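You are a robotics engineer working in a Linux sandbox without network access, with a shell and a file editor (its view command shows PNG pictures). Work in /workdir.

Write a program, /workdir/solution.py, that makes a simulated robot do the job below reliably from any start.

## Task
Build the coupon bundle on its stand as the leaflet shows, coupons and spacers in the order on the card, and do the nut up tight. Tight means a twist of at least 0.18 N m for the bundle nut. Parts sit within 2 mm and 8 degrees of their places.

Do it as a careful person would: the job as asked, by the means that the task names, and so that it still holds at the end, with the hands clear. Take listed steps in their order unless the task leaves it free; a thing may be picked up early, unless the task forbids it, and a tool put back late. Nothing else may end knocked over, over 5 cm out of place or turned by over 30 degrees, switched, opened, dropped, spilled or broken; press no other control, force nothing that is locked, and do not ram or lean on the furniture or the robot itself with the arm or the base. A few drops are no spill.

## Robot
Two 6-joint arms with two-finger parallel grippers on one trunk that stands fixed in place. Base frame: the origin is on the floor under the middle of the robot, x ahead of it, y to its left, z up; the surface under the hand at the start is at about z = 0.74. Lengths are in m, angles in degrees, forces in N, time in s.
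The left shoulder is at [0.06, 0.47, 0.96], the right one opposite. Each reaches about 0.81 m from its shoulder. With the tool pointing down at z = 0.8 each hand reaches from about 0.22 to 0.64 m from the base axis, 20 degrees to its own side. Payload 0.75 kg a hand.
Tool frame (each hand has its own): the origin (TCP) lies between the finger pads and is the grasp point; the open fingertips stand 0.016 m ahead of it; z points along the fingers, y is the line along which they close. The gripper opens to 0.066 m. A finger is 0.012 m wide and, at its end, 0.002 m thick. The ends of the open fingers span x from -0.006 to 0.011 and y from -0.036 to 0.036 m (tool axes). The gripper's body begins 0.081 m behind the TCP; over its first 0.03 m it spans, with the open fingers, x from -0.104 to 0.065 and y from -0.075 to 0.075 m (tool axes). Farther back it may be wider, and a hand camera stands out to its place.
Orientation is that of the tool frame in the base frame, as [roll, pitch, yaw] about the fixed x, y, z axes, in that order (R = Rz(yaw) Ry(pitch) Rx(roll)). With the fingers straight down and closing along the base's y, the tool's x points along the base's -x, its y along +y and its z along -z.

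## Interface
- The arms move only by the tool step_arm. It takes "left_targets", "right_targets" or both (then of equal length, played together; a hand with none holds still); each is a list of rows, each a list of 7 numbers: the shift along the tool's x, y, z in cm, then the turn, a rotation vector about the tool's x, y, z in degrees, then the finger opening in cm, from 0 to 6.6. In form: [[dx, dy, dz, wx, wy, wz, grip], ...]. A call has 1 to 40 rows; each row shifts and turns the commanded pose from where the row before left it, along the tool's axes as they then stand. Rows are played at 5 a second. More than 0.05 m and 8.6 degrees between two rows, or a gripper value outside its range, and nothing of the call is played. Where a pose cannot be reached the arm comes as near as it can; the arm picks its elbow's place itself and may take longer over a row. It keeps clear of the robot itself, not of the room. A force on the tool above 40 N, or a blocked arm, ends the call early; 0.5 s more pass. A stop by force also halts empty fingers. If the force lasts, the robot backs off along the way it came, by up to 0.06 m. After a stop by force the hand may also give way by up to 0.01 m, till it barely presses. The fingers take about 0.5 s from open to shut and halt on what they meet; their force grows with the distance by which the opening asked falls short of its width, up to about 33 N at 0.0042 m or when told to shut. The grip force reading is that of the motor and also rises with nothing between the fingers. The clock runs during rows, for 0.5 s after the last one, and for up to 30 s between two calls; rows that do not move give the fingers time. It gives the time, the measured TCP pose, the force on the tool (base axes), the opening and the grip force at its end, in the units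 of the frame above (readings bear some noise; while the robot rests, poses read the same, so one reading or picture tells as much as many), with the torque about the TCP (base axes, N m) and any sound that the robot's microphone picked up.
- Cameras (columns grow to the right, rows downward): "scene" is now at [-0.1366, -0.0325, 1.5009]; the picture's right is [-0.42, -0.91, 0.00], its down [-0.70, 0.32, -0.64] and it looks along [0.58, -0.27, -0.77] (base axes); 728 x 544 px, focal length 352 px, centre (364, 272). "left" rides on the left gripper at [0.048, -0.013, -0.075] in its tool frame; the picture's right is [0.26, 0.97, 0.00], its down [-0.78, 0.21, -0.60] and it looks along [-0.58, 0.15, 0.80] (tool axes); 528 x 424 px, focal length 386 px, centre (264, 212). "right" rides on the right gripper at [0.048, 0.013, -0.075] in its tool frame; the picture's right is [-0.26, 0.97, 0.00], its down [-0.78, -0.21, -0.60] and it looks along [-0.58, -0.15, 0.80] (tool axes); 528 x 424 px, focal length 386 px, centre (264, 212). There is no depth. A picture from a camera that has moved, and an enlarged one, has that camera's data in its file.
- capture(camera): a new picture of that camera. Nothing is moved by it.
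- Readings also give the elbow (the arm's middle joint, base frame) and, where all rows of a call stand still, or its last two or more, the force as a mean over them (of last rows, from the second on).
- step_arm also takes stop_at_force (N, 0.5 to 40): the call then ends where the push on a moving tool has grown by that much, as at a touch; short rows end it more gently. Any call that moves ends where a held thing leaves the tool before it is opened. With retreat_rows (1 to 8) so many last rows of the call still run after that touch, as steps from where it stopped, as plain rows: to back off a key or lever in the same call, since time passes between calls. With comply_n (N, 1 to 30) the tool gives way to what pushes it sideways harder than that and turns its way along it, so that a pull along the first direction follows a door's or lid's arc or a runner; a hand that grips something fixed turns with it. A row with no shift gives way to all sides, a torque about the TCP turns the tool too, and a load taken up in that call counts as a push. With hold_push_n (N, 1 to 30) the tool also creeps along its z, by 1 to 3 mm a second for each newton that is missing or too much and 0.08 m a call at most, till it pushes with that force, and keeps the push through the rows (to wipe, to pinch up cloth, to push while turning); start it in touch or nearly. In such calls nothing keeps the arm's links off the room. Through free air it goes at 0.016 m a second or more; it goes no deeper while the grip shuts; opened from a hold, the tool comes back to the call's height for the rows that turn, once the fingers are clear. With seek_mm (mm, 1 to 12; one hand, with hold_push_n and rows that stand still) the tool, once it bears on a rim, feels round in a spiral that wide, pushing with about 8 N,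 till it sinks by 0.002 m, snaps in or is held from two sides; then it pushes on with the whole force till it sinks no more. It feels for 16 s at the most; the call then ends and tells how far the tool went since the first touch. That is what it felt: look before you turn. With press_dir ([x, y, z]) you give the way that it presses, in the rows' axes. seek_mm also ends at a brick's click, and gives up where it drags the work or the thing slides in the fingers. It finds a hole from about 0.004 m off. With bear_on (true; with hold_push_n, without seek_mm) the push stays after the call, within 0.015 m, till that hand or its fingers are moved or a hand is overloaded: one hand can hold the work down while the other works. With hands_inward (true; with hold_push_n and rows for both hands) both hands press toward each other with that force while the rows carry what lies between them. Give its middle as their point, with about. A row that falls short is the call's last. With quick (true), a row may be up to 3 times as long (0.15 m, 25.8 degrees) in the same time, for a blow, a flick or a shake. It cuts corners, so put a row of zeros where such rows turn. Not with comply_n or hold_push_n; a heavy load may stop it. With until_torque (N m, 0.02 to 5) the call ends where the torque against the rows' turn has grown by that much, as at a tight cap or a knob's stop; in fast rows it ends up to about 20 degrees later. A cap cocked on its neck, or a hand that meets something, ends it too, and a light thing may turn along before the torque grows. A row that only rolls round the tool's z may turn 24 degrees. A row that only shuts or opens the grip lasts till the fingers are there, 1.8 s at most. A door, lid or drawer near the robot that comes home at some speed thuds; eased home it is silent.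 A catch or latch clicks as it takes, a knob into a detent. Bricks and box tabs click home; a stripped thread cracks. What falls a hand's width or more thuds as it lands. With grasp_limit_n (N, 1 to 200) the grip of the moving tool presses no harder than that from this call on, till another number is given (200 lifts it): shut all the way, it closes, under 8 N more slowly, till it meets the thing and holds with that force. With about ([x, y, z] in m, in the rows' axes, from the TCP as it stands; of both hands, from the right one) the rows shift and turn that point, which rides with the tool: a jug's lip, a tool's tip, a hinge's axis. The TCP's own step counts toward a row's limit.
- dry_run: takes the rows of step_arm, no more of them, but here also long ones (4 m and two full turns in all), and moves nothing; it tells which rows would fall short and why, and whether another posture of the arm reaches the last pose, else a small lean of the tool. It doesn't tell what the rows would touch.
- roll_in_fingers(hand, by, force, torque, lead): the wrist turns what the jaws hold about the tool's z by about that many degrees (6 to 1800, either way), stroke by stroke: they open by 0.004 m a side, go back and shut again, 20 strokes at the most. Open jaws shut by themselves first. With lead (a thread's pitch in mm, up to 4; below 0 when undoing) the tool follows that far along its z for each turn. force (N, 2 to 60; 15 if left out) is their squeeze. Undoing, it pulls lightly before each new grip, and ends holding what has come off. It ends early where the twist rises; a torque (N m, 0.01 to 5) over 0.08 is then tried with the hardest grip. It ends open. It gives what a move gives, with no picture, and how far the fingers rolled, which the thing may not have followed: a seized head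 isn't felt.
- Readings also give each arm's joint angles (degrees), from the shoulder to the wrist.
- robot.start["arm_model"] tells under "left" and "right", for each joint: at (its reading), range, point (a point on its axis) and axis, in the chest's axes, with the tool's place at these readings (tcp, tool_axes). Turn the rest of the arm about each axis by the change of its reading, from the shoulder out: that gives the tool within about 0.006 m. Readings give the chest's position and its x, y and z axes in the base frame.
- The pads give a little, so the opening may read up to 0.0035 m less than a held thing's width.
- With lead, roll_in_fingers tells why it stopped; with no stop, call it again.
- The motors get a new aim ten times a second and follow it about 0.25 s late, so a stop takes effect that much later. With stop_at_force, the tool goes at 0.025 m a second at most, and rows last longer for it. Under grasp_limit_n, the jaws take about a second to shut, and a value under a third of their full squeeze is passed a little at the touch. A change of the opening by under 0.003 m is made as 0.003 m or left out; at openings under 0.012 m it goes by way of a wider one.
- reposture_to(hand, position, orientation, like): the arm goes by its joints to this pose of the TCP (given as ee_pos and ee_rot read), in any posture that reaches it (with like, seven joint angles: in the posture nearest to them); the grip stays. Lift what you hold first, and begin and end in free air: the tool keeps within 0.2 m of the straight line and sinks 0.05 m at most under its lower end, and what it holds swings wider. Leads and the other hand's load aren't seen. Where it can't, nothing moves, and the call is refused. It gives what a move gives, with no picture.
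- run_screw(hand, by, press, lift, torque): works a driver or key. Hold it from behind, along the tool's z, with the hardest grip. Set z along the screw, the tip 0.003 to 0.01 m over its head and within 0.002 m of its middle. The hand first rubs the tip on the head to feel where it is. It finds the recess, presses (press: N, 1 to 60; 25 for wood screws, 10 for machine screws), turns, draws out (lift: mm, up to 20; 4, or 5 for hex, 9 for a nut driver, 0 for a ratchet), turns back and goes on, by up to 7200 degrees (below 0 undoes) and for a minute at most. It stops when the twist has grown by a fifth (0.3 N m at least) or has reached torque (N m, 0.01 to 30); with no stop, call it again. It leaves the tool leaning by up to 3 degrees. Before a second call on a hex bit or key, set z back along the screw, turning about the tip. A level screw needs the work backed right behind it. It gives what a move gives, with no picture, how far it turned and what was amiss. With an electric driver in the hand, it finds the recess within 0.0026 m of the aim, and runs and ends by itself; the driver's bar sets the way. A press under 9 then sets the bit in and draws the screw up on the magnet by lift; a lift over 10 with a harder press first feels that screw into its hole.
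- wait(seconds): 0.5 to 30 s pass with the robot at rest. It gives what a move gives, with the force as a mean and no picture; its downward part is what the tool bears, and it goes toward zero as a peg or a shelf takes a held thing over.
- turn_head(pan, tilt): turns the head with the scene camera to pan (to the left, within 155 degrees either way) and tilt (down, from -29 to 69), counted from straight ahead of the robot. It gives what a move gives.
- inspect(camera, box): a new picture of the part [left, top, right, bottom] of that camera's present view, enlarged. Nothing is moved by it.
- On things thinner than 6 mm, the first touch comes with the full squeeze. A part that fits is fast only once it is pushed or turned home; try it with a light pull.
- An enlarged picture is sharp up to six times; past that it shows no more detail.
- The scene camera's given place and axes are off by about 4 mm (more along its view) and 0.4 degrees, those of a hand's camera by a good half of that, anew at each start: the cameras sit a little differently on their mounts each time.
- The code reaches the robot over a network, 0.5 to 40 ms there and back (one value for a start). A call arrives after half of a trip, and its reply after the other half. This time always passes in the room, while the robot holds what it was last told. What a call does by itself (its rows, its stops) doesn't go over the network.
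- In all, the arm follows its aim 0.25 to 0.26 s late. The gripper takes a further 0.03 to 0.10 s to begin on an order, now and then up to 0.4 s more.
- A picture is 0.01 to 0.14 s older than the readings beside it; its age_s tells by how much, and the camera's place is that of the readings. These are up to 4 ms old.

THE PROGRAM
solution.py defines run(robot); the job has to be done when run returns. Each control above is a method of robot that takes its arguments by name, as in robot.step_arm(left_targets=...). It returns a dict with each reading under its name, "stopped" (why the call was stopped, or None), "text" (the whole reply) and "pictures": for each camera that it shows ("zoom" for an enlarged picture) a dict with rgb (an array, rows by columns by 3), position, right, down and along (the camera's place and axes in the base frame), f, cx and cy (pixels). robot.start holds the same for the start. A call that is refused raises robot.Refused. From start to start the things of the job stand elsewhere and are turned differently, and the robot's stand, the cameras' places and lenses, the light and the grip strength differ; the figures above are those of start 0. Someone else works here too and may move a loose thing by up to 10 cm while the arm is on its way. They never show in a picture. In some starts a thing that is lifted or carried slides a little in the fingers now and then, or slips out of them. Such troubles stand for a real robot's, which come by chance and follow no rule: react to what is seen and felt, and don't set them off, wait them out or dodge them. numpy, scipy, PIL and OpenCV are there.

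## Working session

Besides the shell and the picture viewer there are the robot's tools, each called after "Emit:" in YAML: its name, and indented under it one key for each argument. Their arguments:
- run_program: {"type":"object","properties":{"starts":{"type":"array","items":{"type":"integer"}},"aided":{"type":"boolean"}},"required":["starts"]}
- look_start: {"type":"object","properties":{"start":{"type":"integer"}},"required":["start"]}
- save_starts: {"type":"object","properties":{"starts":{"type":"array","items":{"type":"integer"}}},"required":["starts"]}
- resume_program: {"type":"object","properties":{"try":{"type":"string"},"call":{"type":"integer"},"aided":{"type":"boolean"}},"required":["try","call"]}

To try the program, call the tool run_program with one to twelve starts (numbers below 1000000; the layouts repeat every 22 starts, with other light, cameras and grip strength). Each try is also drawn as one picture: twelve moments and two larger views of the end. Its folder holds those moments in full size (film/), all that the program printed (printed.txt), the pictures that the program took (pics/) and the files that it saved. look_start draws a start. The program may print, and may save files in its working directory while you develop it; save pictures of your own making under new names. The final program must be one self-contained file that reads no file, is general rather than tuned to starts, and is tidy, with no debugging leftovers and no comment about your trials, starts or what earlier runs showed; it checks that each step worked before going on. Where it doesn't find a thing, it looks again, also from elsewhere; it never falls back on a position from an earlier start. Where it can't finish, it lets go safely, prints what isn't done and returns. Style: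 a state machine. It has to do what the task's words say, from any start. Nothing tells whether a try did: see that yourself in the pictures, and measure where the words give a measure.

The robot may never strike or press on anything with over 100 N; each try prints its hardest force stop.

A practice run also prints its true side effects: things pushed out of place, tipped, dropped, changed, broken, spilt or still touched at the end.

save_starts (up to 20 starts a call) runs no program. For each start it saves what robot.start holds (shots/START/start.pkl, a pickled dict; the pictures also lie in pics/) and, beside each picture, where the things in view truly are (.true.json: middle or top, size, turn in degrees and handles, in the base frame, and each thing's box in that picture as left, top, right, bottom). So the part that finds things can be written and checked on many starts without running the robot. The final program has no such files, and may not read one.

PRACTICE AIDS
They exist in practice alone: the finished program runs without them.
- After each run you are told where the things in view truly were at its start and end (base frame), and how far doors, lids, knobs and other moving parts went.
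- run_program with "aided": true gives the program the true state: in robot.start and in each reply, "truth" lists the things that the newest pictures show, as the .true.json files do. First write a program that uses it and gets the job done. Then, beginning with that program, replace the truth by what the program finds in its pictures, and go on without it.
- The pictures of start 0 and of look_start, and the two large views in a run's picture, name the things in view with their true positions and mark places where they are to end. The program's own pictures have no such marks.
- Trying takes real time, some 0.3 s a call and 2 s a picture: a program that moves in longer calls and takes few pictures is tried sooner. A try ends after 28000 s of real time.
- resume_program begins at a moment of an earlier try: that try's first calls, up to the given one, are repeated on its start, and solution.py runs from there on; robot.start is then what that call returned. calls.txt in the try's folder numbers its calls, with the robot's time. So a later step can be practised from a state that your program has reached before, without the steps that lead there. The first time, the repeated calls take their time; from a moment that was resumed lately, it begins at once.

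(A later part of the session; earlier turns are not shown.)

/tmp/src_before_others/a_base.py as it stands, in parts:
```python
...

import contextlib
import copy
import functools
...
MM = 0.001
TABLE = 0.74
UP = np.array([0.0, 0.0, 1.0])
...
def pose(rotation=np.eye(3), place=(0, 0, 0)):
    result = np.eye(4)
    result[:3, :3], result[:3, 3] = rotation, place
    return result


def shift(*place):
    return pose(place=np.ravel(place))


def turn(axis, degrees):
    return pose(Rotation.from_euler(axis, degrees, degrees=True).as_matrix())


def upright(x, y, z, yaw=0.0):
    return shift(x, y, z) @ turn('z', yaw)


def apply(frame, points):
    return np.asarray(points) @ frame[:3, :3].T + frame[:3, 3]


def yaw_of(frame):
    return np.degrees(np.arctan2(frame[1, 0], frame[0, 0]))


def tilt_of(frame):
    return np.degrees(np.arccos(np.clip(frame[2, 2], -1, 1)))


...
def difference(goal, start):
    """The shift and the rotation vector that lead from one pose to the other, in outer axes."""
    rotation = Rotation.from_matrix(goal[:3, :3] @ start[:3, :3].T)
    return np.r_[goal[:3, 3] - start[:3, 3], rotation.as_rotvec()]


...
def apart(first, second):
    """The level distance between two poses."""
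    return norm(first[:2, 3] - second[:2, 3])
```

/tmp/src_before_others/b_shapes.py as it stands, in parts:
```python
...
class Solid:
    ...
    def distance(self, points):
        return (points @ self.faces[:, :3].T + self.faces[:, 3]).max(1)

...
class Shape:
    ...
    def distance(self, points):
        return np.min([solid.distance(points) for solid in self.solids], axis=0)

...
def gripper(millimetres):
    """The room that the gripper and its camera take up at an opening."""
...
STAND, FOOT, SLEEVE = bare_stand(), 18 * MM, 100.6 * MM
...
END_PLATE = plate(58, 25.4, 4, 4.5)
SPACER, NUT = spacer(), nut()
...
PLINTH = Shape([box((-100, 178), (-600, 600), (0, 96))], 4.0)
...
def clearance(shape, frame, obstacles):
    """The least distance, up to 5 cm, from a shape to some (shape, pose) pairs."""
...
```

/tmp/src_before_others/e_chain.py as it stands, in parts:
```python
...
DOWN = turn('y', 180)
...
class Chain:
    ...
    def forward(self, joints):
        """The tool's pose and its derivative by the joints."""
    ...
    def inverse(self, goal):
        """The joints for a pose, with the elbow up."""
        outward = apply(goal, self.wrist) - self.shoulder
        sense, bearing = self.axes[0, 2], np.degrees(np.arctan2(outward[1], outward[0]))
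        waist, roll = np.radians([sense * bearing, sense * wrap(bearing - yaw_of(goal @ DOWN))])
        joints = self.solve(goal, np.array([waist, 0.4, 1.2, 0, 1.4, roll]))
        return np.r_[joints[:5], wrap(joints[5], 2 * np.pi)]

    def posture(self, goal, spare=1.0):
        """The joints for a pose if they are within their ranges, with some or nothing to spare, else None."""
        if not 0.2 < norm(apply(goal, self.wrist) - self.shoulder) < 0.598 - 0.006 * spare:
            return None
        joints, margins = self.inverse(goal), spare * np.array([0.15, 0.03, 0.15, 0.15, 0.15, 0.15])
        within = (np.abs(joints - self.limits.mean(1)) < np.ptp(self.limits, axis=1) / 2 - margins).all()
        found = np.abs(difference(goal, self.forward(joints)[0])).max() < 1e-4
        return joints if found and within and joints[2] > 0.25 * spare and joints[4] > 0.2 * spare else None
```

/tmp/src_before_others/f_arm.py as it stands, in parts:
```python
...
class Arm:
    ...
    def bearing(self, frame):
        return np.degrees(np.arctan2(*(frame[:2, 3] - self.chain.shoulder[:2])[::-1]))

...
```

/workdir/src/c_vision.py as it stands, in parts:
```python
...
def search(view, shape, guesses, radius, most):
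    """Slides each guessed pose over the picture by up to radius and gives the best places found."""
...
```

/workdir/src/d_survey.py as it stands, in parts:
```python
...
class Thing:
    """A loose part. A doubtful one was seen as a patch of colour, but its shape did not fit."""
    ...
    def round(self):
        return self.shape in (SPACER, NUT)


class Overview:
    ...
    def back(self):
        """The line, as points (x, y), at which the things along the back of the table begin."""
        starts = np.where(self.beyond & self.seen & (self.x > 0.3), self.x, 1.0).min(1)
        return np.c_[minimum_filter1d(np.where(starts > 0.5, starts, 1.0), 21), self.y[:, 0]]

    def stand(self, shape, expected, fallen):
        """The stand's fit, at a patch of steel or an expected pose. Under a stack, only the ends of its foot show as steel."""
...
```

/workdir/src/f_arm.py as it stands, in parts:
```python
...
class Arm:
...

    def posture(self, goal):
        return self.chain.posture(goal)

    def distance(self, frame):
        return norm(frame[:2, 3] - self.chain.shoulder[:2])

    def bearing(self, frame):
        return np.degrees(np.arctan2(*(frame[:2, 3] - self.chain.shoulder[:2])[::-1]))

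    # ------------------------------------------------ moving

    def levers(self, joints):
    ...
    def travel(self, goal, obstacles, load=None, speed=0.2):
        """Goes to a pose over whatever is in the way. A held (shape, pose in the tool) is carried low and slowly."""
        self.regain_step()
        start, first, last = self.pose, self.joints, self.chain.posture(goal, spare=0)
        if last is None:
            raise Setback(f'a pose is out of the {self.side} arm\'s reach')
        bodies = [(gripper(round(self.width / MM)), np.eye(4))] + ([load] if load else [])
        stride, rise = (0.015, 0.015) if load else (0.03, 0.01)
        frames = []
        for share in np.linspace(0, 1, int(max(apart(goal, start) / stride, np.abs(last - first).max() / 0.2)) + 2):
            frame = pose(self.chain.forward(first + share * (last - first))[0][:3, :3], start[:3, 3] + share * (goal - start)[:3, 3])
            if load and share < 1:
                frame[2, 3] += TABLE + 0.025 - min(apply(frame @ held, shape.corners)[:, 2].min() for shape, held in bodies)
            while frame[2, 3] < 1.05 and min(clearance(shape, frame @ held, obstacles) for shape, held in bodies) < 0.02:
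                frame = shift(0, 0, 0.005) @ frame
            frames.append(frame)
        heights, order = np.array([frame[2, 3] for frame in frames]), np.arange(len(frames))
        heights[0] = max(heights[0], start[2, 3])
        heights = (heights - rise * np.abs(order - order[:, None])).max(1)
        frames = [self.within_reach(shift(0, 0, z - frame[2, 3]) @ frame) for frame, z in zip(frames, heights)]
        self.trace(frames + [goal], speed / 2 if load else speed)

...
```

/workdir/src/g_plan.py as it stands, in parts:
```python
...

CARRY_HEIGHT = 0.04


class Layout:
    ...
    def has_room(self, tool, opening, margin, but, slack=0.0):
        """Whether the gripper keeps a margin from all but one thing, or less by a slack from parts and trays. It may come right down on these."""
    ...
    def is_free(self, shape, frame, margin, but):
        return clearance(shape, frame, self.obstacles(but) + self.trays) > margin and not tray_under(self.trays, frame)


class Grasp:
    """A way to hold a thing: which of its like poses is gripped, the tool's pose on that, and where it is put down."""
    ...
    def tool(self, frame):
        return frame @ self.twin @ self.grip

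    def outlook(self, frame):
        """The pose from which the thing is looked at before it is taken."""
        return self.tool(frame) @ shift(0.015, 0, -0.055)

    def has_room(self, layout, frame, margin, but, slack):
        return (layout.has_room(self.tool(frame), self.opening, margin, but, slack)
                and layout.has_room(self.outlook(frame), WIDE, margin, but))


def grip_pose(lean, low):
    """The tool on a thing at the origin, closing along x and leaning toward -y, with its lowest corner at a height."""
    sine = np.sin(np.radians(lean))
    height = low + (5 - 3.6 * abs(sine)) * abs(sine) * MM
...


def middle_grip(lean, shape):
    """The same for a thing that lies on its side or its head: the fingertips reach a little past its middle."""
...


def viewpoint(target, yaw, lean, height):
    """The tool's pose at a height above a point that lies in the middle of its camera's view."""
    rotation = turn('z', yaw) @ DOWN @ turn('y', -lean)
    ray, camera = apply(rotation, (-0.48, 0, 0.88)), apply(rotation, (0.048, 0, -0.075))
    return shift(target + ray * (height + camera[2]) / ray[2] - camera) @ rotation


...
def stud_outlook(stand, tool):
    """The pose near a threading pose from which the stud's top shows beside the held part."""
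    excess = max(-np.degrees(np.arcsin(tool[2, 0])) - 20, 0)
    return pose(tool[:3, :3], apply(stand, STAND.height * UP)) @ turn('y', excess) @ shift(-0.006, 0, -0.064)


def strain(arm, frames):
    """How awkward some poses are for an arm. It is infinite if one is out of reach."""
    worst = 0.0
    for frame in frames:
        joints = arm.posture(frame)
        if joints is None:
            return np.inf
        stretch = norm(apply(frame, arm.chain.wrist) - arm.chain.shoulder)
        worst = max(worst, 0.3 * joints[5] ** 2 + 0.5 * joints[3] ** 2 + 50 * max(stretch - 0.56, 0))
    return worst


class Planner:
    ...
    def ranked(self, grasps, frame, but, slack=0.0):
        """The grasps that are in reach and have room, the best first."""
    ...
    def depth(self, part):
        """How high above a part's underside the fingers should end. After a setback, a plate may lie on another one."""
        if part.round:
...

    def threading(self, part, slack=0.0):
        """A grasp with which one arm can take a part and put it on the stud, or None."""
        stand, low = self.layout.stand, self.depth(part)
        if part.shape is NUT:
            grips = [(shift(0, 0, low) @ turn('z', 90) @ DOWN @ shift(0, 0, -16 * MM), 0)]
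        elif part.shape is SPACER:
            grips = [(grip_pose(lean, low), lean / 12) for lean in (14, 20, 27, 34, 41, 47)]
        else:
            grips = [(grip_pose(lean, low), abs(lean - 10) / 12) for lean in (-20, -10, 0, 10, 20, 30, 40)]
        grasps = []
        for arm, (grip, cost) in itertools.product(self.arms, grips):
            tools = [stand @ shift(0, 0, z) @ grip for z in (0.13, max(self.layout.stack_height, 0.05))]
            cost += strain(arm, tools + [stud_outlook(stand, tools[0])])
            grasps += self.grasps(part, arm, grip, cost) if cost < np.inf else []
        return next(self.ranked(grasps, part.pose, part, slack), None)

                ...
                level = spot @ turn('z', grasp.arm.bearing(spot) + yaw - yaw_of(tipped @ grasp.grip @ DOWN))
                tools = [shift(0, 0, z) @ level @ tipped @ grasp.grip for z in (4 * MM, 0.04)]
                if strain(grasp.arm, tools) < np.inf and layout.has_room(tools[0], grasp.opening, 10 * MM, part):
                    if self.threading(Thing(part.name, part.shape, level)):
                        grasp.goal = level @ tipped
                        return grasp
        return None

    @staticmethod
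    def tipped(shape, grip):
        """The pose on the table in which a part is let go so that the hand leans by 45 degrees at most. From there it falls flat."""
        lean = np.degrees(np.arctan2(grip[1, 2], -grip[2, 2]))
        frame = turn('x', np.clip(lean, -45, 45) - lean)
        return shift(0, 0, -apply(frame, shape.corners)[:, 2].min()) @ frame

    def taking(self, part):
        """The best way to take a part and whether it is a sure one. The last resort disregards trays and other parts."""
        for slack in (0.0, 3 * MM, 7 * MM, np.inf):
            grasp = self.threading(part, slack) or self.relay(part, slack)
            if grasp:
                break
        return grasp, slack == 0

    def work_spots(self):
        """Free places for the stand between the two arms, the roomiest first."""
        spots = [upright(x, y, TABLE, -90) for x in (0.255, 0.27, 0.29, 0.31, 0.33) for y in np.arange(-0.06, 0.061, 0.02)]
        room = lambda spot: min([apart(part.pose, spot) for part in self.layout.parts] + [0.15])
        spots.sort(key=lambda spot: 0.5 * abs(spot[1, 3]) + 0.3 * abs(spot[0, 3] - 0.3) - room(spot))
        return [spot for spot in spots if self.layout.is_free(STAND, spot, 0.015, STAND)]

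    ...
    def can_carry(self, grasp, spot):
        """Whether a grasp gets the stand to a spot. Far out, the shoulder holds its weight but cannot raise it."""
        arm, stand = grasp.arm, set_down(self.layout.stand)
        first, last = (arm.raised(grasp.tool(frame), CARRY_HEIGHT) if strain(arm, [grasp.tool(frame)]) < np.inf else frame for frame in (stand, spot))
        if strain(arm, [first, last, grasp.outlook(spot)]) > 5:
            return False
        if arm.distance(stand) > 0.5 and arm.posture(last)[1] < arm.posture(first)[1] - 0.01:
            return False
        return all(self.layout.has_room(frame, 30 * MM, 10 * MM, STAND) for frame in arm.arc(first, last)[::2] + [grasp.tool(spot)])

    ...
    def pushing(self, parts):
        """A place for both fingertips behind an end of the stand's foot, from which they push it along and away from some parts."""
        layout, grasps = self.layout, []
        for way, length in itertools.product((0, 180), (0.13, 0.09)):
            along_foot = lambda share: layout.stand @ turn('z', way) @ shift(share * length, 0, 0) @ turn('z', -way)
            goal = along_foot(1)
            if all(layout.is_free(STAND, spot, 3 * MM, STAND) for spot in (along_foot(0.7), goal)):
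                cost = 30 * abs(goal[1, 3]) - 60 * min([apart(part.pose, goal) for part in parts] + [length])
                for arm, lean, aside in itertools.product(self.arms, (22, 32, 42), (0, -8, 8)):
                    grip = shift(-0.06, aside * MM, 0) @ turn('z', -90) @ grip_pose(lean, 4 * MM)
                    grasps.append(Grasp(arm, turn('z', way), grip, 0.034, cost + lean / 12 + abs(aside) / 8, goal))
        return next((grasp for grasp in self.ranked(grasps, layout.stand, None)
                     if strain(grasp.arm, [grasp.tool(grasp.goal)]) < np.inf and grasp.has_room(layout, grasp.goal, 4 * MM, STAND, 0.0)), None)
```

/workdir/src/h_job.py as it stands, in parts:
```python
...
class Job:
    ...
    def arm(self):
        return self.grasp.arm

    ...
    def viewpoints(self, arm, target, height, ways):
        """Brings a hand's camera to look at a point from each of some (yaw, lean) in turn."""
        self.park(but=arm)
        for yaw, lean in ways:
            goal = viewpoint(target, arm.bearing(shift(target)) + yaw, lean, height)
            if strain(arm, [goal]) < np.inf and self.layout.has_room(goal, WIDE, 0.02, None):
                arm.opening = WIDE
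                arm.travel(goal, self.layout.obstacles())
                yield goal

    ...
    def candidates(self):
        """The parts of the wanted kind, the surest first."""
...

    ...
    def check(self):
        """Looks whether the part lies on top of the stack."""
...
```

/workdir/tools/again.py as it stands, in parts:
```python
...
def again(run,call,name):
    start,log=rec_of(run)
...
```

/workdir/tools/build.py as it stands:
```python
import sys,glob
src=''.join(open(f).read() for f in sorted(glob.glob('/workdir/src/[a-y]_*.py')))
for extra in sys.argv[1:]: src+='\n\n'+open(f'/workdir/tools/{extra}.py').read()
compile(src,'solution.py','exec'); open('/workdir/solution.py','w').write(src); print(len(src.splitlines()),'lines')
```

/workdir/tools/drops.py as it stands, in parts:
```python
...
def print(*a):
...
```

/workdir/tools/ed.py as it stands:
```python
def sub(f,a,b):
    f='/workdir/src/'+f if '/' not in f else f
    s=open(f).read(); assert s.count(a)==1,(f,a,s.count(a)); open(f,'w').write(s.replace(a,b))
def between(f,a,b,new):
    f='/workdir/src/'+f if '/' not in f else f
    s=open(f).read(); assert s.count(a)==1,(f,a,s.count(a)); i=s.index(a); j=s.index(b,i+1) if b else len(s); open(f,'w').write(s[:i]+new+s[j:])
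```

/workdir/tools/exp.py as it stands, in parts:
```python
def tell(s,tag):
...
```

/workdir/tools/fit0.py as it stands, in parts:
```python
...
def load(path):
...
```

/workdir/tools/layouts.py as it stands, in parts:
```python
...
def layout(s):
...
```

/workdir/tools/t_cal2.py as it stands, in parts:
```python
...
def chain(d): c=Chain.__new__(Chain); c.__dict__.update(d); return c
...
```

View /workdir/view/a.png

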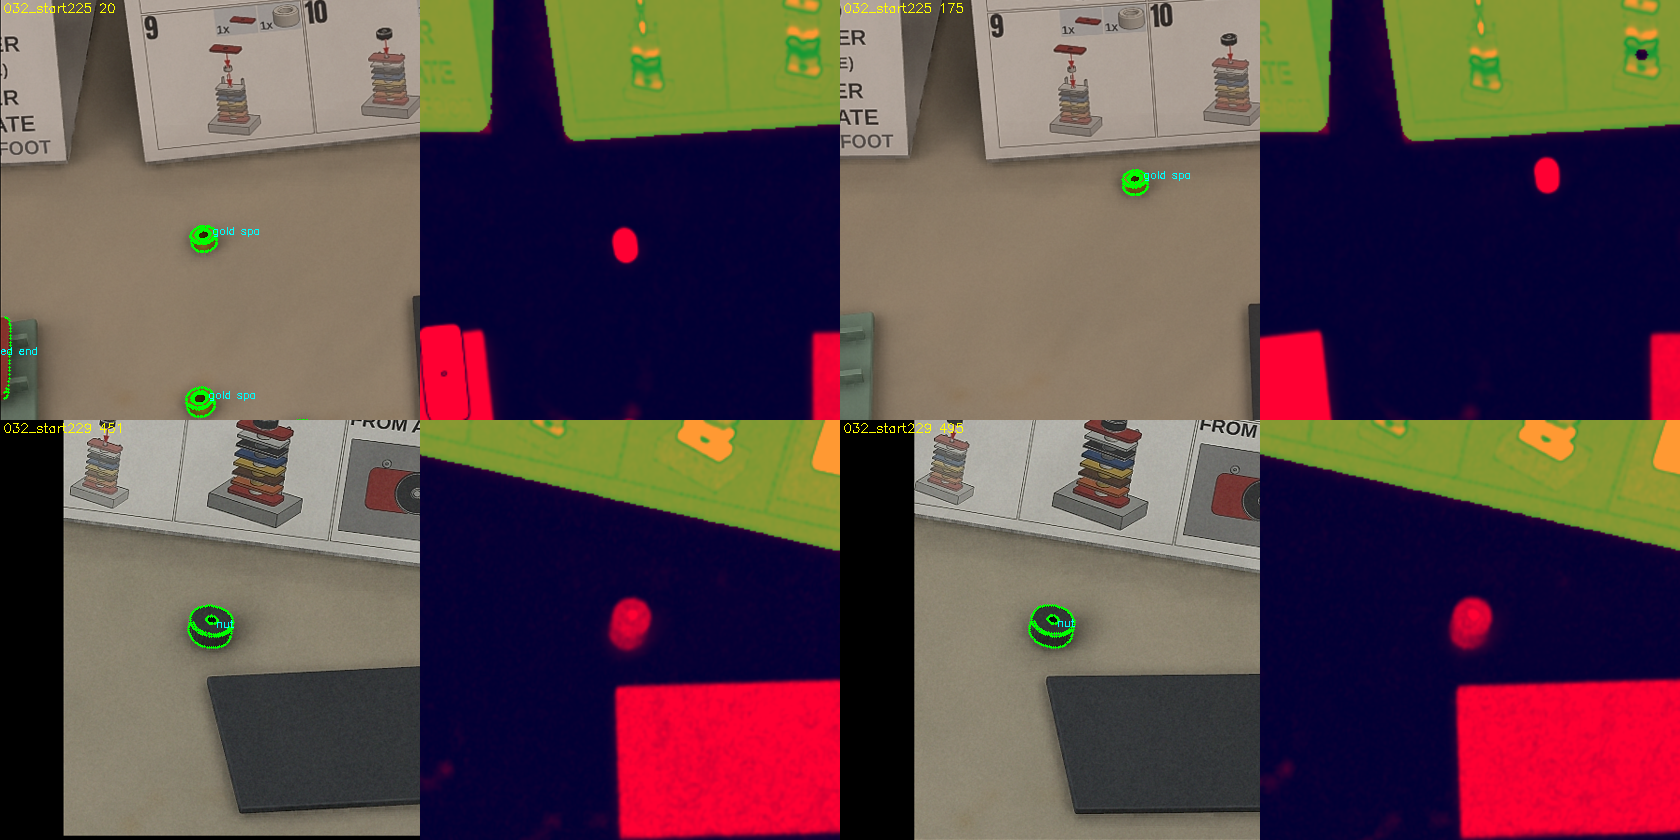

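```bash
cd /workdir; python3 tools/rec.py 032_start229 893 911 | cut -c1-200; python3 tools/rec.py 032_start228 950 970 | cut -c1-200;  python3 tools/rec.py 032_start225 411 428 | cut -c1-200; cat > /tmp/v.py <<'E'
exec(open('/workdir/tools/again.py').read())
j=again('032_start225',186,'choose'); a=j.arms[0]; c=a.chain
print('wrist',c.wrist,'shoulder',c.shoulder,'links',norm(c.points[2]-c.points[1]),norm(c.points[4]-c.points[2]),np.degrees(c.limits).round().tolist())
p=j.candidates()[0]; print(p.pose[:3,3],a.distance(p.pose),np.interp(p.pose[1,3],j.layout.back[:,1],j.layout.back[:,0]))
for lean in (33,41,45,47,50,53,-45,-50,-53,-56):
    best=None
    for yaw in range(0,360,5):
        t=p.pose@turn('z',yaw)@grip_pose(lean,MM); d=norm(apply(t,c.wrist)-c.shoulder)
        if best is None or d<best[0]: best=(d,t)
    d,t=best; print(lean,round(d,4),np.degrees(c.inverse(t)).round(),c.posture(t) is not None,c.posture(t,0) is not None,'low',round((apply(t,gripper(29).skeleton)[:,2].min()-TABLE)*1000,1),j.layout.has_room(t,.029,.004,p))
j=again('032_start229',489,'make_room'); g=j.planner.pushing(j.candidates()); print(g.arm.side,g.goal[:2,3],g.grip,j.layout.stand[:2,3])
for fr in (g.outlook(j.layout.stand),g.tool(j.layout.stand),g.tool(g.goal)):
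    print(fr[:3,3],clearance(gripper(34),fr,[(PLINTH,shift(0,0,TABLE))]),clearance(gripper(34),fr,[(j.layout.bundle,j.layout.stand)]))
E
python3 /tmp/v.py
```

```text
488 894.0 step_arm r 9 [0.5148, -0.567, 0.9355] [-180.0, -11.3, 173.7] F [-3.6, 0.4, -0.3] M [-0.05, -0.03, -0.08] 0.0661 0.1  
490 898.1 step_arm r 11 [0.2344, -0.5504, 1.0497] [-179.5, -1.3, -174.6] F [1.3, -0.1, 0.8] M [0.01, -0.06, 0.01] 0.0661 0.0  
491 902.5 step_arm l 19 [0.2621, 0.1613, 0.8151] [-177.6, 23.4, 91.6] F [-0.2, 0.6, 1.1] M [0.03, 0.03, -0.02] 0.0661 0.0  
492 905.2 step_arm l 11 [0.2611, 0.1296, 0.7642] [-177.5, 22.5, 92.4] F [-1.6, 0.9, 2.4] M [-0.01, 0.02, 0.02] 0.0339 0.0  
493 907.7 step_arm l 26 [0.2646, 0.1104, 0.7617] [-175.8, 20.5, 94.5] F [-1.1, 2.8, 7.0] M [0.12, -0.16, 0.06] 0.0336 0.0 stopped in row 10 (left hand): the force on the tool passed its limit at 43 N 
494 908.8 step_arm l 2 [0.2624, 0.1107, 0.7624] [-175.7, 20.6, 94.4] F [0.0, 0.5, 0.2] M [0.0, 0.0, -0.02] 0.0497 0.1  
495 910.5 step_arm l 6 [0.261, 0.1128, 0.809] [-176.0, 21.2, 94.3] F [-0.2, -1.3, -2.2] M [-0.06, 0.0, 0.01] 0.0497 0.1  
486 950.9 step_arm r 11 [0.2973, -0.5567, 0.9393] [179.3, -11.2, 156.9] F [2.3, -0.9, -0.4] M [0.01, -0.02, -0.01] 0.0659 0.1  
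488 953.8 step_arm r 8 [0.2367, -0.5464, 1.0479] [178.1, -0.8, 177.5] F [1.3, -0.4, 1.2] M [-0.02, 0.0, 0.0] 0.0659 0.1  
489 958.2 step_arm l 19 [0.2621, 0.1573, 0.8089] [-178.7, 21.9, 91.9] F [0.8, -0.4, 0.7] M [-0.02, 0.06, 0.03] 0.0659 0.1  
490 961.0 step_arm l 11 [0.2629, 0.1231, 0.7611] [-178.5, 21.4, 91.7] F [-1.8, 1.8, 1.0] M [0.01, 0.0, 0.01] 0.034 0.1  
491 966.8 step_arm l 26 [0.2656, -0.0028, 0.7577] [-178.7, 21.0, 92.1] F [-1.3, 8.5, 3.7] M [0.07, -0.07, 0.01] 0.034 0.0  
492 969.1 step_arm l 9 [0.2652, 0.0232, 0.8162] [-179.4, 22.7, 91.9] F [0.7, -1.6, -1.6] M [0.01, 0.01, 0.04] 0.034 0.1  
216 411.6 step_arm r 9 [0.5252, -0.5654, 0.9393] [178.7, -8.1, 170.6] F [-3.3, 0.5, -0.4] M [-0.01, -0.04, -0.03] 0.0659 0.0  
218 416.9 step_arm r 18 [0.2862, -0.0937, 0.807] [-177.6, 22.9, -87.5] F [-1.8, -0.7, 1.3] M [0.01, 0.03, -0.02] 0.0659 0.1  
219 419.4 step_arm r 10 [0.2883, -0.0617, 0.7652] [-177.9, 23.3, -88.1] F [-1.6, -0.7, -0.2] M [0.01, 0.02, 0.02] 0.034 0.0  
220 425.0 step_arm r 25 [0.2921, 0.0638, 0.7624] [-178.7, 22.8, -88.4] F [-1.2, -8.0, 2.3] M [0.01, -0.01, 0.04] 0.034 0.0  
221 427.4 step_arm r 9 [0.2849, 0.0343, 0.8058] [-178.4, 22.8, -87.8] F [0.8, 2.7, -1.4] M [0.01, -0.02, 0.01] 0.034 0.0  
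wrist [-0.  -0.  -0.2] shoulder [0.06 0.47 0.96] links 0.30582061735599186 0.2999862330174503 [[-175.0, 175.0], [-104.0, 70.0], [2.0, 178.0], [-175.0, 175.0], [-105.0, 126.0], [-175.0, 175.0]]
[0.664 0.058 0.74 ] 0.7309566569163075 0.6964639220694027
33 0.6189 [34. 74. 28.  1. 46. -2.] False False low 1.0 True
41 0.596 [34. 73. 32.  2. 34. -2.] False False low 1.0 True
45 0.5858 [34. 70. 41.  2. 24. -3.] False False low 1.0 True
47 0.5811 [34. 69. 44.  3. 20. -4.] False True low 1.0 True
50 0.5745 [34. 68. 48.  4. 14. -5.] True True low 1.0 True
53 0.5685 [34. 67. 52.  8.  8. -9.] False True low 1.0 True
-45 0.5814 [ 34.  69.  44.   3.  22. 177.] False False low 1.1 True
-50 0.5708 [ 34.  67.  50.   5.  12. 174.] False True low -7.1 False
-53 0.5652 [ 34.  67.  53.  10.   7. 170.] False True low -15.2 False
-56 0.5603 [ 34.  67.  56.  40.   2. 139.] False True low -23.2 False
left [ 0.253 -0.066] [[-0.927  0.     0.375 -0.062]
 [ 0.     1.     0.     0.008]
 [-0.375  0.    -0.927  0.022]
 [ 0.     0.     0.     1.   ]] [0.255 0.064]
[0.264 0.16  0.807] 0.025500536496473644 0.045381215490662624
[0.263 0.126 0.762] 0.009516233892702522 0.012262013165485659
[ 0.262 -0.004  0.762] 0.0080045639612263 -0.013668765569246122
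```

```bash
cd /workdir; python3 - <<'E'
exec(open('tools/ed.py').read())
between('e_chain.py','    def posture(self, goal, spare=1.0):',None,'''    def posture(self, goal):
        """The joints for a pose and how much they have to spare: 1 is ample, and below 0 the pose is out of reach."""
        stretch = norm(apply(goal, self.wrist) - self.shoulder)
        if not 0.2 < stretch < 0.598:
            return None, -1.0
        joints = self.inverse(goal)
        if np.abs(difference(goal, self.forward(joints)[0])).max() > 1e-4:
            return None, -1.0
        room = (np.ptp(self.limits, axis=1) / 2 - np.abs(joints - self.limits.mean(1))) / [0.15, 0.03, 0.15, 0.15, 0.15, 0.15]
        return joints, min(*room, (0.598 - stretch) / 0.006, joints[2] / 0.25, joints[4] / 0.2)
''')
sub('f_arm.py','''    def posture(self, goal):
        return self.chain.posture(goal)

''','')
sub('f_arm.py','''        start, first, last = self.pose, self.joints, self.chain.posture(goal, spare=0)
        if last is None:
''','''        start, first, (last, spare) = self.pose, self.joints, self.chain.posture(goal)
        if spare < 0:
''')
sub('g_plan.py','''        joints = arm.posture(frame)
        if joints is None:
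            return np.inf
        stretch = norm(apply(frame, arm.chain.wrist) - arm.chain.shoulder)
        worst = max(worst, 0.3 * joints[5] ** 2 + 0.5 * joints[3] ** 2 + 50 * max(stretch - 0.56, 0))
''','''        joints, spare = arm.chain.posture(frame)
        if spare < 0.4:
            return np.inf
        stretch = norm(apply(frame, arm.chain.wrist) - arm.chain.shoulder)
        worst = max(worst, 0.3 * joints[5] ** 2 + 0.5 * joints[3] ** 2 + 50 * max(stretch - 0.56, 0) + STRAINED * (spare < 1))
''')
sub('g_plan.py','''CARRY_HEIGHT = 0.04
''','''CARRY_HEIGHT = 0.04
STRAINED = 20   # the cost of a pose at the very end of an arm's reach
''')
sub('g_plan.py','arm.posture(last)[1] < arm.posture(first)[1] - 0.01','arm.chain.inverse(last)[1] < arm.chain.inverse(first)[1] - 0.01')
sub('h_job.py','if strain(arm, [goal]) < np.inf and','if strain(arm, [goal]) < STRAINED and')
between('g_plan.py','    def threading(self, part, slack=0.0):','    @staticmethod\n    def tipped','''    def stud_grips(self, part):
        """The (arm, grip, cost) with which a part can be put on the stud. Only the nut's grip may not be strained."""
        stand, low = self.layout.stand, self.depth(part)
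        if part.shape is NUT:
            grips = [(shift(0, 0, low) @ turn('z', 90) @ DOWN @ shift(0, 0, -16 * MM), 0)]
        elif part.shape is SPACER:
            grips = [(grip_pose(lean, low), lean / 12) for lean in (14, 20, 27, 34, 41, 47)]
        else:
            grips = [(grip_pose(lean, low), abs(lean - 10) / 12) for lean in (-20, -10, 0, 10, 20, 30, 40)]
        for arm, (grip, cost) in itertools.product(self.arms, grips):
            tools = [stand @ shift(0, 0, z) @ grip for z in (0.13, max(self.layout.stack_height, 0.05))]
            cost += strain(arm, tools + [stud_outlook(stand, tools[0])])
            if cost < STRAINED:
                yield arm, grip, cost

    def threading(self, part, slack=0.0):
        """A grasp with which one arm can take a part and put it on the stud, or None."""
        grasps = [grasp for way in self.stud_grips(part) for grasp in self.grasps(part, *way)]
        return next(self.ranked(grasps, part.pose, part, slack), None)

    def relay_grasps(self, part, slack):
        """The best grasps on a part, whatever they are good for, and of each grip only two."""
        grasps, counts = [], collections.Counter()
        leans = (-25, -10, 5, 20, 33, 45, 49, 52) + (60, 75, 90, 135, -60, -75, -90, -135) * int(part.round and tilt_of(part.pose) > 30)
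        spots = [np.eye(4)] + [shift(x * MM, 0, 0) @ turn('z', 90) for x in (0, -15, 15) if not part.round]
        for arm, lean, spot in itertools.product(self.arms, leans, spots):
            grip = grip_pose(lean, self.depth(part)) if abs(lean) < 60 else middle_grip(lean, part.shape)
            if abs(lean) <= 90 or tilt_of(part.pose) > 120:
                grasps += self.grasps(part, arm, spot @ grip, abs(lean - 10) / 12 + 100 * abs(spot[0, 3]))
        for grasp in self.ranked(grasps, part.pose, part, slack):
            counts[id(grasp.grip)] += 1
            if counts[id(grasp.grip)] <= 2:
                yield grasp

    def relay_spots(self, part, carrier):
        """Free places to which an arm might bring a part for the arms that reach the stud, the likeliest first."""
        layout, takers = self.layout, {arm for arm, _, _ in self.stud_grips(part)} or self.arms

        def cost(spot):
            stretches = np.array([carrier.distance(spot) - 0.5, min(arm.distance(spot) for arm in takers) - 0.52, 0.15 - apart(spot, layout.stand)])
            return apart(spot, part.pose) + apart(spot, layout.stand) + stretches.clip(0, None) @ [4, 8, 6]

        spots = [upright(x, y, TABLE) for x in np.arange(0.31, 0.53, 0.04) for y in np.arange(-0.4, 0.41, 0.04)]
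        return (spot for spot in sorted(spots, key=cost) if carrier.distance(spot) > 0.3 and layout.is_free(END_PLATE, spot, 0.035, part))

    def relay(self, part, slack):
        """A grasp with which a part can be put down where a threading grasp gets at it, or None."""
        for grasp in itertools.islice(self.relay_grasps(part, slack), 10):
            tipped = self.tipped(part.shape, grasp.grip)
            for spot in itertools.islice(self.relay_spots(part, grasp.arm), 0, 12, 2):
                for yaw in (0, 45, -45, 90, -90, 180):
                    level = spot @ turn('z', grasp.arm.bearing(spot) + yaw - yaw_of(tipped @ grasp.grip @ DOWN))
                    tools = [shift(0, 0, z) @ level @ tipped @ grasp.grip for z in (4 * MM, 0.04)]
                    if strain(grasp.arm, tools) < STRAINED and self.layout.has_room(tools[0], grasp.opening, 10 * MM, part):
                        onward = self.threading(Thing(part.name, part.shape, level))
                        if onward and onward.cost < STRAINED:
                            grasp.goal = level @ tipped
                            return grasp
                        if part.round:
                            break
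        return None

''')
sub('g_plan.py',' can be put on the stud. Only the nut\'s grip may not be strained."""',' can be put on the stud."""')
sub('g_plan.py','np.clip(lean, -45, 45) - lean','np.clip(lean, -45, 52) - lean')
sub('g_plan.py','so that the hand leans by 45 degrees at most. From there','so that the hand stays above the table. From there')
sub('a_base.py','import contextlib\n','import collections\nimport contextlib\n')
sub('g_plan.py','''        spots.sort(key=lambda spot: 0.5 * abs(spot[1, 3]) + 0.3 * abs(spot[0, 3] - 0.3) - room(spot))
''','''        stretch = lambda spot: max(*(arm.distance(spot) - 0.55 for arm in self.arms), 0)
        spots.sort(key=lambda spot: 0.5 * abs(spot[1, 3]) + 0.3 * abs(spot[0, 3] - 0.3) + 2 * stretch(spot) - room(spot))
''')
sub('g_plan.py','grip_pose(lean, 4 * MM)\n                    grasps.append','grip_pose(lean, 7 * MM)\n                    grasps.append')
sub('g_plan.py','''            grasp = self.threading(part, slack) or self.relay(part, slack)
            if grasp:
                break
''','''            grasp = self.threading(part, slack)
            if not grasp or grasp.cost >= STRAINED:
                grasp = self.relay(part, slack) or grasp
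            if grasp:
                break
''')
E
cat > /tmp/v.py <<'E'
exec(open('/workdir/tools/again.py').read())
for run,c in (('032_start225',186),('032_start228',410),('032_start229',451)):
    j=again(run,c,'choose'); print(run,j.layout.stand[:2,3])
    for p in j.candidates(): tell(j,p)
j=again('032_start225',186,'choose'); p=j.candidates()[0]; j.layout.back[:,0]=1
for d in (.735,.74,.745,.75,.755,.76):
    p.pose=upright(.06+d*np.cos(-.55),.47+d*np.sin(-.55),TABLE); print(d,end=' '); tell(j,p)
j=again('032_start229',451,'choose'); p=j.candidates()[0]
for y in (.09,.125,-.125):
    j.layout.stand[1,3]=y; tell(j,p)
E
python3 /tmp/v.py; grep -n "posture(" src/* tools/{record,again,drops,resume}.py
```

```text
032_start225 [ 0.286 -0.003]
gold spacer [0.664 0.058 0.74 ] tilt 0 left True lean 49 tool tilt 49 cost 23.6 goal [0.39 0.12 0.74] 0 tool 49 1.0 s
032_start228 [0.267 0.059]
nut [ 0.465 -0.419  0.74 ] tilt 0 right True lean 5 tool tilt 5 cost 0.4 goal [ 0.31 -0.04  0.74] 0 tool 5 0.8 s
032_start229 [0.255 0.064]
nut [ 0.599 -0.212  0.74 ] tilt 0 right True lean 20 tool tilt 20 cost 0.8 goal [ 0.31 -0.04  0.74] 0 tool 20 0.4 s
0.735 gold spacer [0.687 0.086 0.74 ] NONE 0.3
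0.74 gold spacer [0.691 0.083 0.74 ] NONE 0.3
0.745 gold spacer [0.695 0.081 0.74 ] NONE 0.3
0.75 gold spacer [0.699 0.078 0.74 ] NONE 0.3
0.755 gold spacer [0.704 0.075 0.74 ] NONE 0.3
0.76 gold spacer [0.708 0.073 0.74 ] NONE 0.2
nut [ 0.599 -0.212  0.74 ] tilt 0 right True lean 20 tool tilt 20 cost 0.8 goal [ 0.31 -0.04  0.74] 0 tool 20 0.3 s
nut [ 0.599 -0.212  0.74 ] tilt 0 right True lean 20 tool tilt 20 cost 0.8 goal [ 0.31 -0.    0.74] 0 tool 20 0.3 s
nut [ 0.599 -0.212  0.74 ] tilt 0 right True lean 20 tool tilt 20 cost 0.8 goal [ 0.43 -0.16  0.74] 0 tool 20 0.3 s
src/e_chain.py:57:    def posture(self, goal):
src/f_arm.py:179:        start, first, (last, spare) = self.pose, self.joints, self.chain.posture(goal)
src/g_plan.py:118:        joints, spare = arm.chain.posture(frame)
```

```bash
cd /workdir; cat > /tmp/v.py <<'E'
exec(open('/workdir/tools/again.py').read())
j=again('032_start225',186,'choose'); a=j.arms[0]; c=a.chain; j.layout.back[:,0]=1
for d in (.73,.74,.75):
  for lean in (45,49,52,54):
    P=upright(.06+d*np.cos(-.55),.47+d*np.sin(-.55),TABLE,np.degrees(-.55)-90); g=Grasp(a,np.eye(4),grip_pose(lean,MM),.029,0)
    print(d,lean,*[(np.degrees(c.inverse(f)).round(1)[1:5].tolist(),round(float(c.posture(f)[1]),2)) for f in (g.tool(P),g.outlook(P))],round((apply(g.tool(P),gripper(29).solids[5].corners)[:,2].min()-TABLE)*1000,1))
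E
python3 /tmp/v.py; cat runs/0{28,29,30,32}_*/notes.txt | grep -E "examine .* (left|right) \[" | python3 -c "
import sys,re,numpy as np
D=[]
for l in sys.stdin:
    m=re.search(r'examine (.*) (left|right) \[([^,]*),([^,]*),',l); x,y=float(m[3]),float(m[4]); D.append((round(float(min(np.hypot(x-.06,y-.47),np.hypot(x-.06,y+.47))),3),m[1],x,y))
print(sorted(set(D))[::-1][:25])"
```

```text
0.73 45 ([69.8, 41.4, -0.0, 23.9], 0.14) ([54.2, 67.9, -0.1, 13.0], 1.13) 23.2
0.73 49 ([67.9, 47.5, -0.1, 15.6], 1.22) ([53.7, 72.2, -0.2, 5.1], 0.45) 15.9
0.73 52 ([67.1, 51.1, -0.1, 9.9], 0.86) ([53.7, 74.9, 2.1, -0.6], -0.05) 10.4
0.73 54 ([66.7, 53.1, -0.2, 6.2], 0.54) ([53.8, 76.5, 0.3, -4.3], -0.37) 6.7
0.74 45 ([73.8, 33.0, -0.0, 28.2], -2.21) ([56.2, 63.8, -0.1, 15.1], 1.32) 23.2
0.74 49 ([71.1, 40.9, -0.0, 19.1], -0.61) ([55.5, 68.4, -0.1, 7.2], 0.63) 15.9
0.74 52 ([69.8, 45.2, -0.1, 13.0], 0.09) ([55.3, 71.3, -0.8, 1.4], 0.12) 10.4
0.74 54 ([69.3, 47.5, -0.1, 9.2], 0.4) ([55.4, 72.9, 0.5, -2.3], -0.2) 6.7
0.75 45 ([81.3, 17.8, -0.0, 36.0], -1.0) ([58.3, 59.3, -0.1, 17.4], 1.52) 23.2
0.75 49 ([75.2, 32.3, -0.0, 23.5], -3.01) ([57.4, 64.3, -0.1, 9.3], 0.81) 15.9
0.75 52 ([73.3, 38.0, -0.1, 16.8], -1.89) ([57.1, 67.4, -0.3, 3.5], 0.31) 10.4
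0.75 54 ([72.4, 41.0, -0.1, 12.7], -1.41) ([57.2, 69.2, 4.1, -0.3], -0.03) 6.7
[(0.715, 'white spacer', 0.659, 0.08), (0.712, 'white spacer', 0.699, 0.155), (0.71, 'gold spacer', 0.706, -0.176), (0.709, 'white spacer', 0.697, 0.158), (0.701, 'white spacer', 0.669, -0.123), (0.7, 'white spacer', 0.643, -0.083), (0.7, 'nut', 0.596, 0.02), (0.7, 'gold spacer', 0.634, 0.07), (0.699, 'gold spacer', 0.633, 0.069), (0.698, 'grey spacer', 0.668, -0.128), (0.696, 'white spacer', 0.664, -0.124), (0.696, 'nut', 0.59, 0.019), (0.696, 'grey spacer', 0.666, -0.127), (0.696, 'grey spacer', 0.664, -0.125), (0.695, 'white spacer', 0.63, 0.073), (0.694, 'white spacer', 0.631, 0.075), (0.694, 'nut', 0.587, 0.019), (0.693, 'white spacer', 0.63, 0.075), (0.692, 'white spacer', 0.628, 0.075), (0.688, 'gold spacer', 0.609, 0.055), (0.686, 'gold spacer', 0.607, 0.056), (0.685, 'grey spacer', 0.629, 0.088), (0.684, 'grey spacer', 0.627, 0.087), (0.683, 'gold spacer', 0.606, 0.059), (0.678, 'grey spacer', 0.59, -0.047)]
```

```bash
cd /workdir; python3 - <<'E'
exec(open('tools/ed.py').read())
sub('g_plan.py','''        return self.tool(frame) @ shift(0.015, 0, -0.055)
''','''        return steeper(self.tool(frame), 44) @ shift(0.015, 0, -0.055)
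''')
sub('g_plan.py','''    excess = max(-np.degrees(np.arcsin(tool[2, 0])) - 20, 0)
    return pose(tool[:3, :3], apply(stand, STAND.height * UP)) @ turn('y', excess) @ shift(-0.006, 0, -0.064)
''','''    return steeper(pose(tool[:3, :3], apply(stand, STAND.height * UP)), 20) @ shift(-0.006, 0, -0.064)
''')
sub('g_plan.py','''def viewpoint(target''','''def steeper(tool, lean):
    """A tool's pose, turned so that it leans over its camera by no more than an angle."""
    return tool @ turn('y', max(-np.degrees(np.arcsin(tool[2, 0])) - lean, 0))


def viewpoint(target''')
sub('g_plan.py','45, 49, 52) + (60','45, 49, 53) + (60')
sub('g_plan.py','np.clip(lean, -45, 52)','np.clip(lean, -45, 53)')
E
cat > /tmp/v.py <<'E'
exec(open('/workdir/tools/again.py').read())
j=again('032_start225',186,'choose'); p=j.candidates()[0]; tell(j,p); j.layout.back[:,0]=1
for d in (.735,.74,.745):
    p.pose=upright(.06+d*np.cos(-.55),.47+d*np.sin(-.55),TABLE); print(d,end=' '); tell(j,p)
E
python3 /tmp/v.py; cat tools/resume.py tools/stop1.py; python3 tools/resume.py 032_start225 survey 2
```

```text
gold spacer [0.664 0.058 0.74 ] tilt 0 left True lean 49 tool tilt 49 cost 4.2 goal [0.39 0.12 0.74] 0 tool 49 1.1 s
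0.735 gold spacer [0.687 0.086 0.74 ] tilt 0 left True lean 53 tool tilt 53 cost 24.2 goal [0.39 0.12 0.74] 0 tool 53 0.5 s
0.74 gold spacer [0.691 0.083 0.74 ] NONE 0.3
0.745 gold spacer [0.695 0.081 0.74 ] NONE 0.3
"""resume.py RUN state [nth] [newstate]: embeds a checkpoint"""
import sys,pickle,zlib,base64
C=pickle.load(open(f'/workdir/runs/{sys.argv[1]}/check.pkl','rb')); c=[c for c in C if c[1]==sys.argv[2]][int(sys.argv[3]) if len(sys.argv)>3 else -1]
open('/workdir/tools/_resume.py','w').write(f'RESUME=({sys.argv[4] if len(sys.argv)>4 else c[1]!r},{base64.b64encode(zlib.compress(c[2])).decode()!r})\n'); print('call',c[0])
_choose=Job.choose; _N=[]
def choose(s):
    _N.append(len(s.layout.stack))
    if _N[-1]>=STOP or len(s.setbacks)>3: return None
    return _choose(s)
Job.choose=choose
call 175
```

```bash
cd /workdir; echo "STOP=6" >> tools/_resume.py; python3 tools/build.py record _resume stop1
```

```text
2032 lines
```

Emit:
resume_program:
  try: "032_start225"
  call: 175

```text
start 225: the program ran to its end; ended at 393 s after 48 calls; force stops 0; side effects: none; picture: runs/033_start225/film.png
truly, at the start (base frame, m): coupon stand middle [0.33, 0.11, 0.798], turned 3.0 degrees; end plate middle [0.525, 0.231, 0.756], turned 5.0 degrees; copper coupon middle [0.441, 0.266, 0.756], turned 6.0 degrees; bronze coupon middle [0.511, 0.362, 0.756], turned 8.0 degrees; brass coupon middle [0.436, 0.31, 0.756], turned 5.0 degrees; plastic spacer middle [0.556, -0.22, 0.744], turned 20.0 degrees; blued steel coupon middle [0.52, 0.275, 0.756], turned 7.0 degrees; steel spacer middle [0.523, -0.335, 0.744], turned -32.0 degrees; cast iron coupon middle [0.445, 0.223, 0.756], turned 4.0 degrees; steel spacer middle [0.435, -0.285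, 0.744], turned -52.0 degrees; aluminium coupon middle [0.516, 0.319, 0.756], turned 6.0 degrees; plastic spacer middle [0.627, -0.04, 0.744], turned -176.0 degrees; end plate middle [0.431, 0.354, 0.756], turned 7.0 degrees; bundle nut middle [0.629, -0.233, 0.747], turned 170.0 degrees; ribbed board middle [0.478, 0.292, 0.747], turned -84.0 degrees; spacer board middle [0.51, -0.1, 0.743], turned -90.0 degrees
truly, at the end (base frame, m): coupon stand middle [0.286, -0.001, 0.798], turned -90.0 degrees; end plate middle [0.286, -0.002, 0.76], turned 90.0 degrees; copper coupon middle [0.286, -0.001, 0.771], turned 90.0 degrees; brass spacer middle [0.286, -0.001, 0.777], turned 113.0 degrees; bronze coupon middle [0.286, -0.002, 0.782], turned 91.0 degrees; brass spacer middle [0.286, -0.002, 0.788], turned 24.0 degrees; brass coupon middle [0.436, 0.31, 0.756], turned 5.0 degrees; blued steel coupon middle [0.52, 0.275, 0.756], turned 7.0 degrees; cast iron coupon middle [0.445, 0.223, 0.756], turned 4.0 degrees; aluminium coupon middle [0.516, 0.319, 0.756], turned 6.0 degrees; end plate middle [0.431, 0.354, 0.756], turned 7.0 degrees; bundle nut middle [0.629, -0.233, 0.747], turned 170.0 degrees; spacer board middle [0.51, -0.1, 0.743], turned -90.0 degrees
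stack 6 cpu 13 wall 187
```

```bash
cd /workdir; grep -nE "SETBACK|survey|recover" runs/030_start87/notes.txt | head -12 | cut -c1-150; grep -nE "SETBACK|survey|recover" runs/030_start109/notes.txt | head -6| cut -c1-150; python3 tools/resume.py 030_start109 survey 1;  echo "STOP=2" >> tools/_resume.py; python3 tools/build.py record _resume stop1
```

```text
5:   9.5 #9 survey 
29: 103.1 #57 survey 
141: 327.0 #187 SETBACK the gold spacer was missed
142: 327.0 #187 recover 
143: 330.8 #190 survey 
295: 627.5 #373 SETBACK the left arm stopped: stopped in row 9 (left hand): the held thing left the tool; the commanded pose is now the measured one
296: 627.5 #373 recover 
297: 628.6 #374 survey 
349: 717.6 #434 SETBACK the red end plate is not where it was seen
350: 717.6 #434 recover 
351: 717.6 #434 survey 
382: 775.7 #472 SETBACK the left arm stopped: stopped in row 10 (left hand): the held thing left the tool; the commanded pose is now the measured one
5:   9.5 #9 survey 
15:  39.1 #31 SETBACK the right arm stopped: stopped in row 6 (right hand): the held thing left the tool; the commanded pose is now the measured one
16:  39.1 #31 recover 
17:  40.2 #32 survey 
18:  46.2 #44 SETBACK the stand is not found
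19:  46.2 #44 recover 
call 32
2032 lines
```

Emit:
resume_program:
  try: "030_start109"
  call: 32

```text
start 109: the program ran to its end; ended at 272 s after 111 calls; force stops 0; side effects: none; picture: runs/034_start109/film.png
truly, at the start (base frame, m): coupon stand middle [0.48, 0.004, 0.798], turned 96.0 degrees; end plate middle [0.474, 0.099, 0.756], turned -10.0 degrees; plastic spacer middle [0.336, -0.08, 0.744], turned -95.0 degrees; copper coupon middle [0.402, 0.155, 0.756], turned -9.0 degrees; brass spacer middle [0.374, -0.041, 0.744], turned -171.0 degrees; bronze coupon middle [0.495, 0.229, 0.756], turned -7.0 degrees; brass spacer middle [0.324, -0.176, 0.744], turned -48.0 degrees; brass coupon middle [0.409, 0.198, 0.756], turned -10.0 degrees; plastic spacer middle [0.585, -0.242, 0.75], turned -113.0 degrees; blued steel coupon middle [0.481, 0.142, 0.756], turned -8.0 degrees; steel spacer middle [0.476, -0.331, 0.744], turned 162.0 degrees; cast iron coupon middle [0.395, 0.112, 0.756], turned -11.0 degrees; steel spacer middle [0.323, 0.006, 0.744], turned 4.0 degrees; aluminium coupon middle [0.488, 0.186, 0.756], turned -9.0 degrees; plastic spacer middle [0.583, -0.071, 0.744], turned -146.0 degrees; end plate middle [0.416, 0.242, 0.756], turned -8.0 degrees
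truly, at the end (base frame, m): coupon stand middle [0.269, -0.022, 0.798], turned -89.0 degrees; end plate middle [0.269, -0.021, 0.76], turned 91.0 degrees; plastic spacer middle [0.269, -0.022, 0.766], turned -169.0 degrees; copper coupon middle [0.402, 0.158, 0.756], turned -9.0 degrees; brass spacer middle [0.374, -0.041, 0.744], turned -171.0 degrees; bronze coupon middle [0.494, 0.232, 0.756], turned -7.0 degrees; brass coupon middle [0.409, 0.201, 0.756], turned -10.0 degrees; plastic spacer middle [0.585, -0.242, 0.75], turned -113.0 degrees; blued steel coupon middle [0.481, 0.145, 0.756], turned -8.0 degrees; cast iron coupon middle [0.395, 0.114, 0.756], turned -11.0 degrees; steel spacer middle [0.323, 0.006, 0.744], turned 4.0 degrees; aluminium coupon middle [0.488, 0.189, 0.756], turned -9.0 degrees; plastic spacer middle [0.583, -0.071, 0.744], turned -146.0 degrees; end plate middle [0.415, 0.244, 0.756], turned -8.0 degrees; bundle nut middle [0.593, 0.02, 0.747], turned 24.0 degrees; ribbed board middle [0.445, 0.175, 0.747], turned -98.0 degrees
stack 2 cpu 70 wall 731
```

```bash
cd /workdir; grep -E "SETBACK|survey|recover|examine nut" runs/030_start87/notes.txt | sed -n 9,22p | cut -c1-150; python3 - <<'E'
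import pickle
print([(i,c[0]) for i,c in enumerate(c for c in pickle.load(open('/workdir/runs/030_start87/check.pkl','rb')) if c[1]=='survey')])
E
```

```text
 717.6 #434 SETBACK the red end plate is not where it was seen
 717.6 #434 recover 
 717.6 #434 survey 
 760.4 #464 examine nut left [0.596, 0.02, 0.74] lean 33 cost 3.3 relay
 775.7 #472 SETBACK the left arm stopped: stopped in row 10 (left hand): the held thing left the tool; the commanded pose is now the measured one
 775.7 #472 recover 
 776.8 #473 survey 
 852.6 #514 SETBACK no nut is found within reach
 852.6 #514 recover 
 852.6 #514 survey 
 927.7 #554 SETBACK no nut is found within reach
 927.7 #554 recover 
 927.7 #554 survey 
1004.0 #594 SETBACK no nut is found within reach
[(0, 9), (1, 57), (2, 190), (3, 374), (4, 434), (5, 473), (6, 514), (7, 554), (8, 594), (9, 634), (10, 674), (11, 714), (12, 754)]
```

```bash
cd /workdir; python3 tools/resume.py 030_start87 survey 5;  echo "STOP=99" >> tools/_resume.py; python3 tools/build.py record _resume stop1
```

```text
call 473
2032 lines
```

Emit:
resume_program:
  try: "030_start87"
  call: 473

```text
start 87: the program ran to its end; ended at 1353 s after 318 calls; force stops 0; side effects: none; picture: runs/035_start87/film.png
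truly, at the start (base frame, m): coupon stand middle [0.48, 0.004, 0.798], turned 96.0 degrees; end plate middle [0.474, 0.099, 0.756], turned -10.0 degrees; plastic spacer middle [0.336, -0.08, 0.744], turned -95.0 degrees; copper coupon middle [0.402, 0.155, 0.756], turned -9.0 degrees; brass spacer middle [0.374, -0.041, 0.744], turned -171.0 degrees; bronze coupon middle [0.495, 0.229, 0.756], turned -7.0 degrees; brass spacer middle [0.324, -0.176, 0.744], turned -48.0 degrees; brass coupon middle [0.409, 0.198, 0.756], turned -10.0 degrees; plastic spacer middle [0.585, -0.242, 0.75], turned -113.0 degrees; blued steel coupon middle [0.481, 0.142, 0.756], turned -8.0 degrees; steel spacer middle [0.476, -0.331, 0.744], turned 162.0 degrees; cast iron coupon middle [0.395, 0.112, 0.756], turned -11.0 degrees; steel spacer middle [0.323, 0.006, 0.744], turned 4.0 degrees; aluminium coupon middle [0.488, 0.186, 0.756], turned -9.0 degrees; plastic spacer middle [0.583, -0.071, 0.744], turned -146.0 degrees; end plate middle [0.416, 0.242, 0.756], turned -8.0 degrees
truly, at the end (base frame, m): coupon stand middle [0.276, -0.028, 0.798], turned -92.0 degrees; end plate middle [0.276, -0.029, 0.76], turned 88.0 degrees; copper coupon middle [0.276, -0.028, 0.771], turned 88.0 degrees; bronze coupon middle [0.276, -0.028, 0.782], turned 87.0 degrees; brass coupon middle [0.276, -0.028, 0.793], turned 87.0 degrees; blued steel coupon middle [0.276, -0.028, 0.804], turned 87.0 degrees; cast iron coupon middle [0.275, -0.028, 0.815], turned 86.0 degrees; aluminium coupon middle [0.275, -0.028, 0.826], turned 86.0 degrees; end plate middle [0.275, -0.028, 0.838], turned 86.0 degrees; bundle nut middle [0.276, -0.028, 0.847], turned 70.0 degrees
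838 run_down: the nut is not between the fingers
1087 run_down: the nut does not come down
1341 run_down: the nut does not come down
stack 15 cpu 85 wall 10360
```

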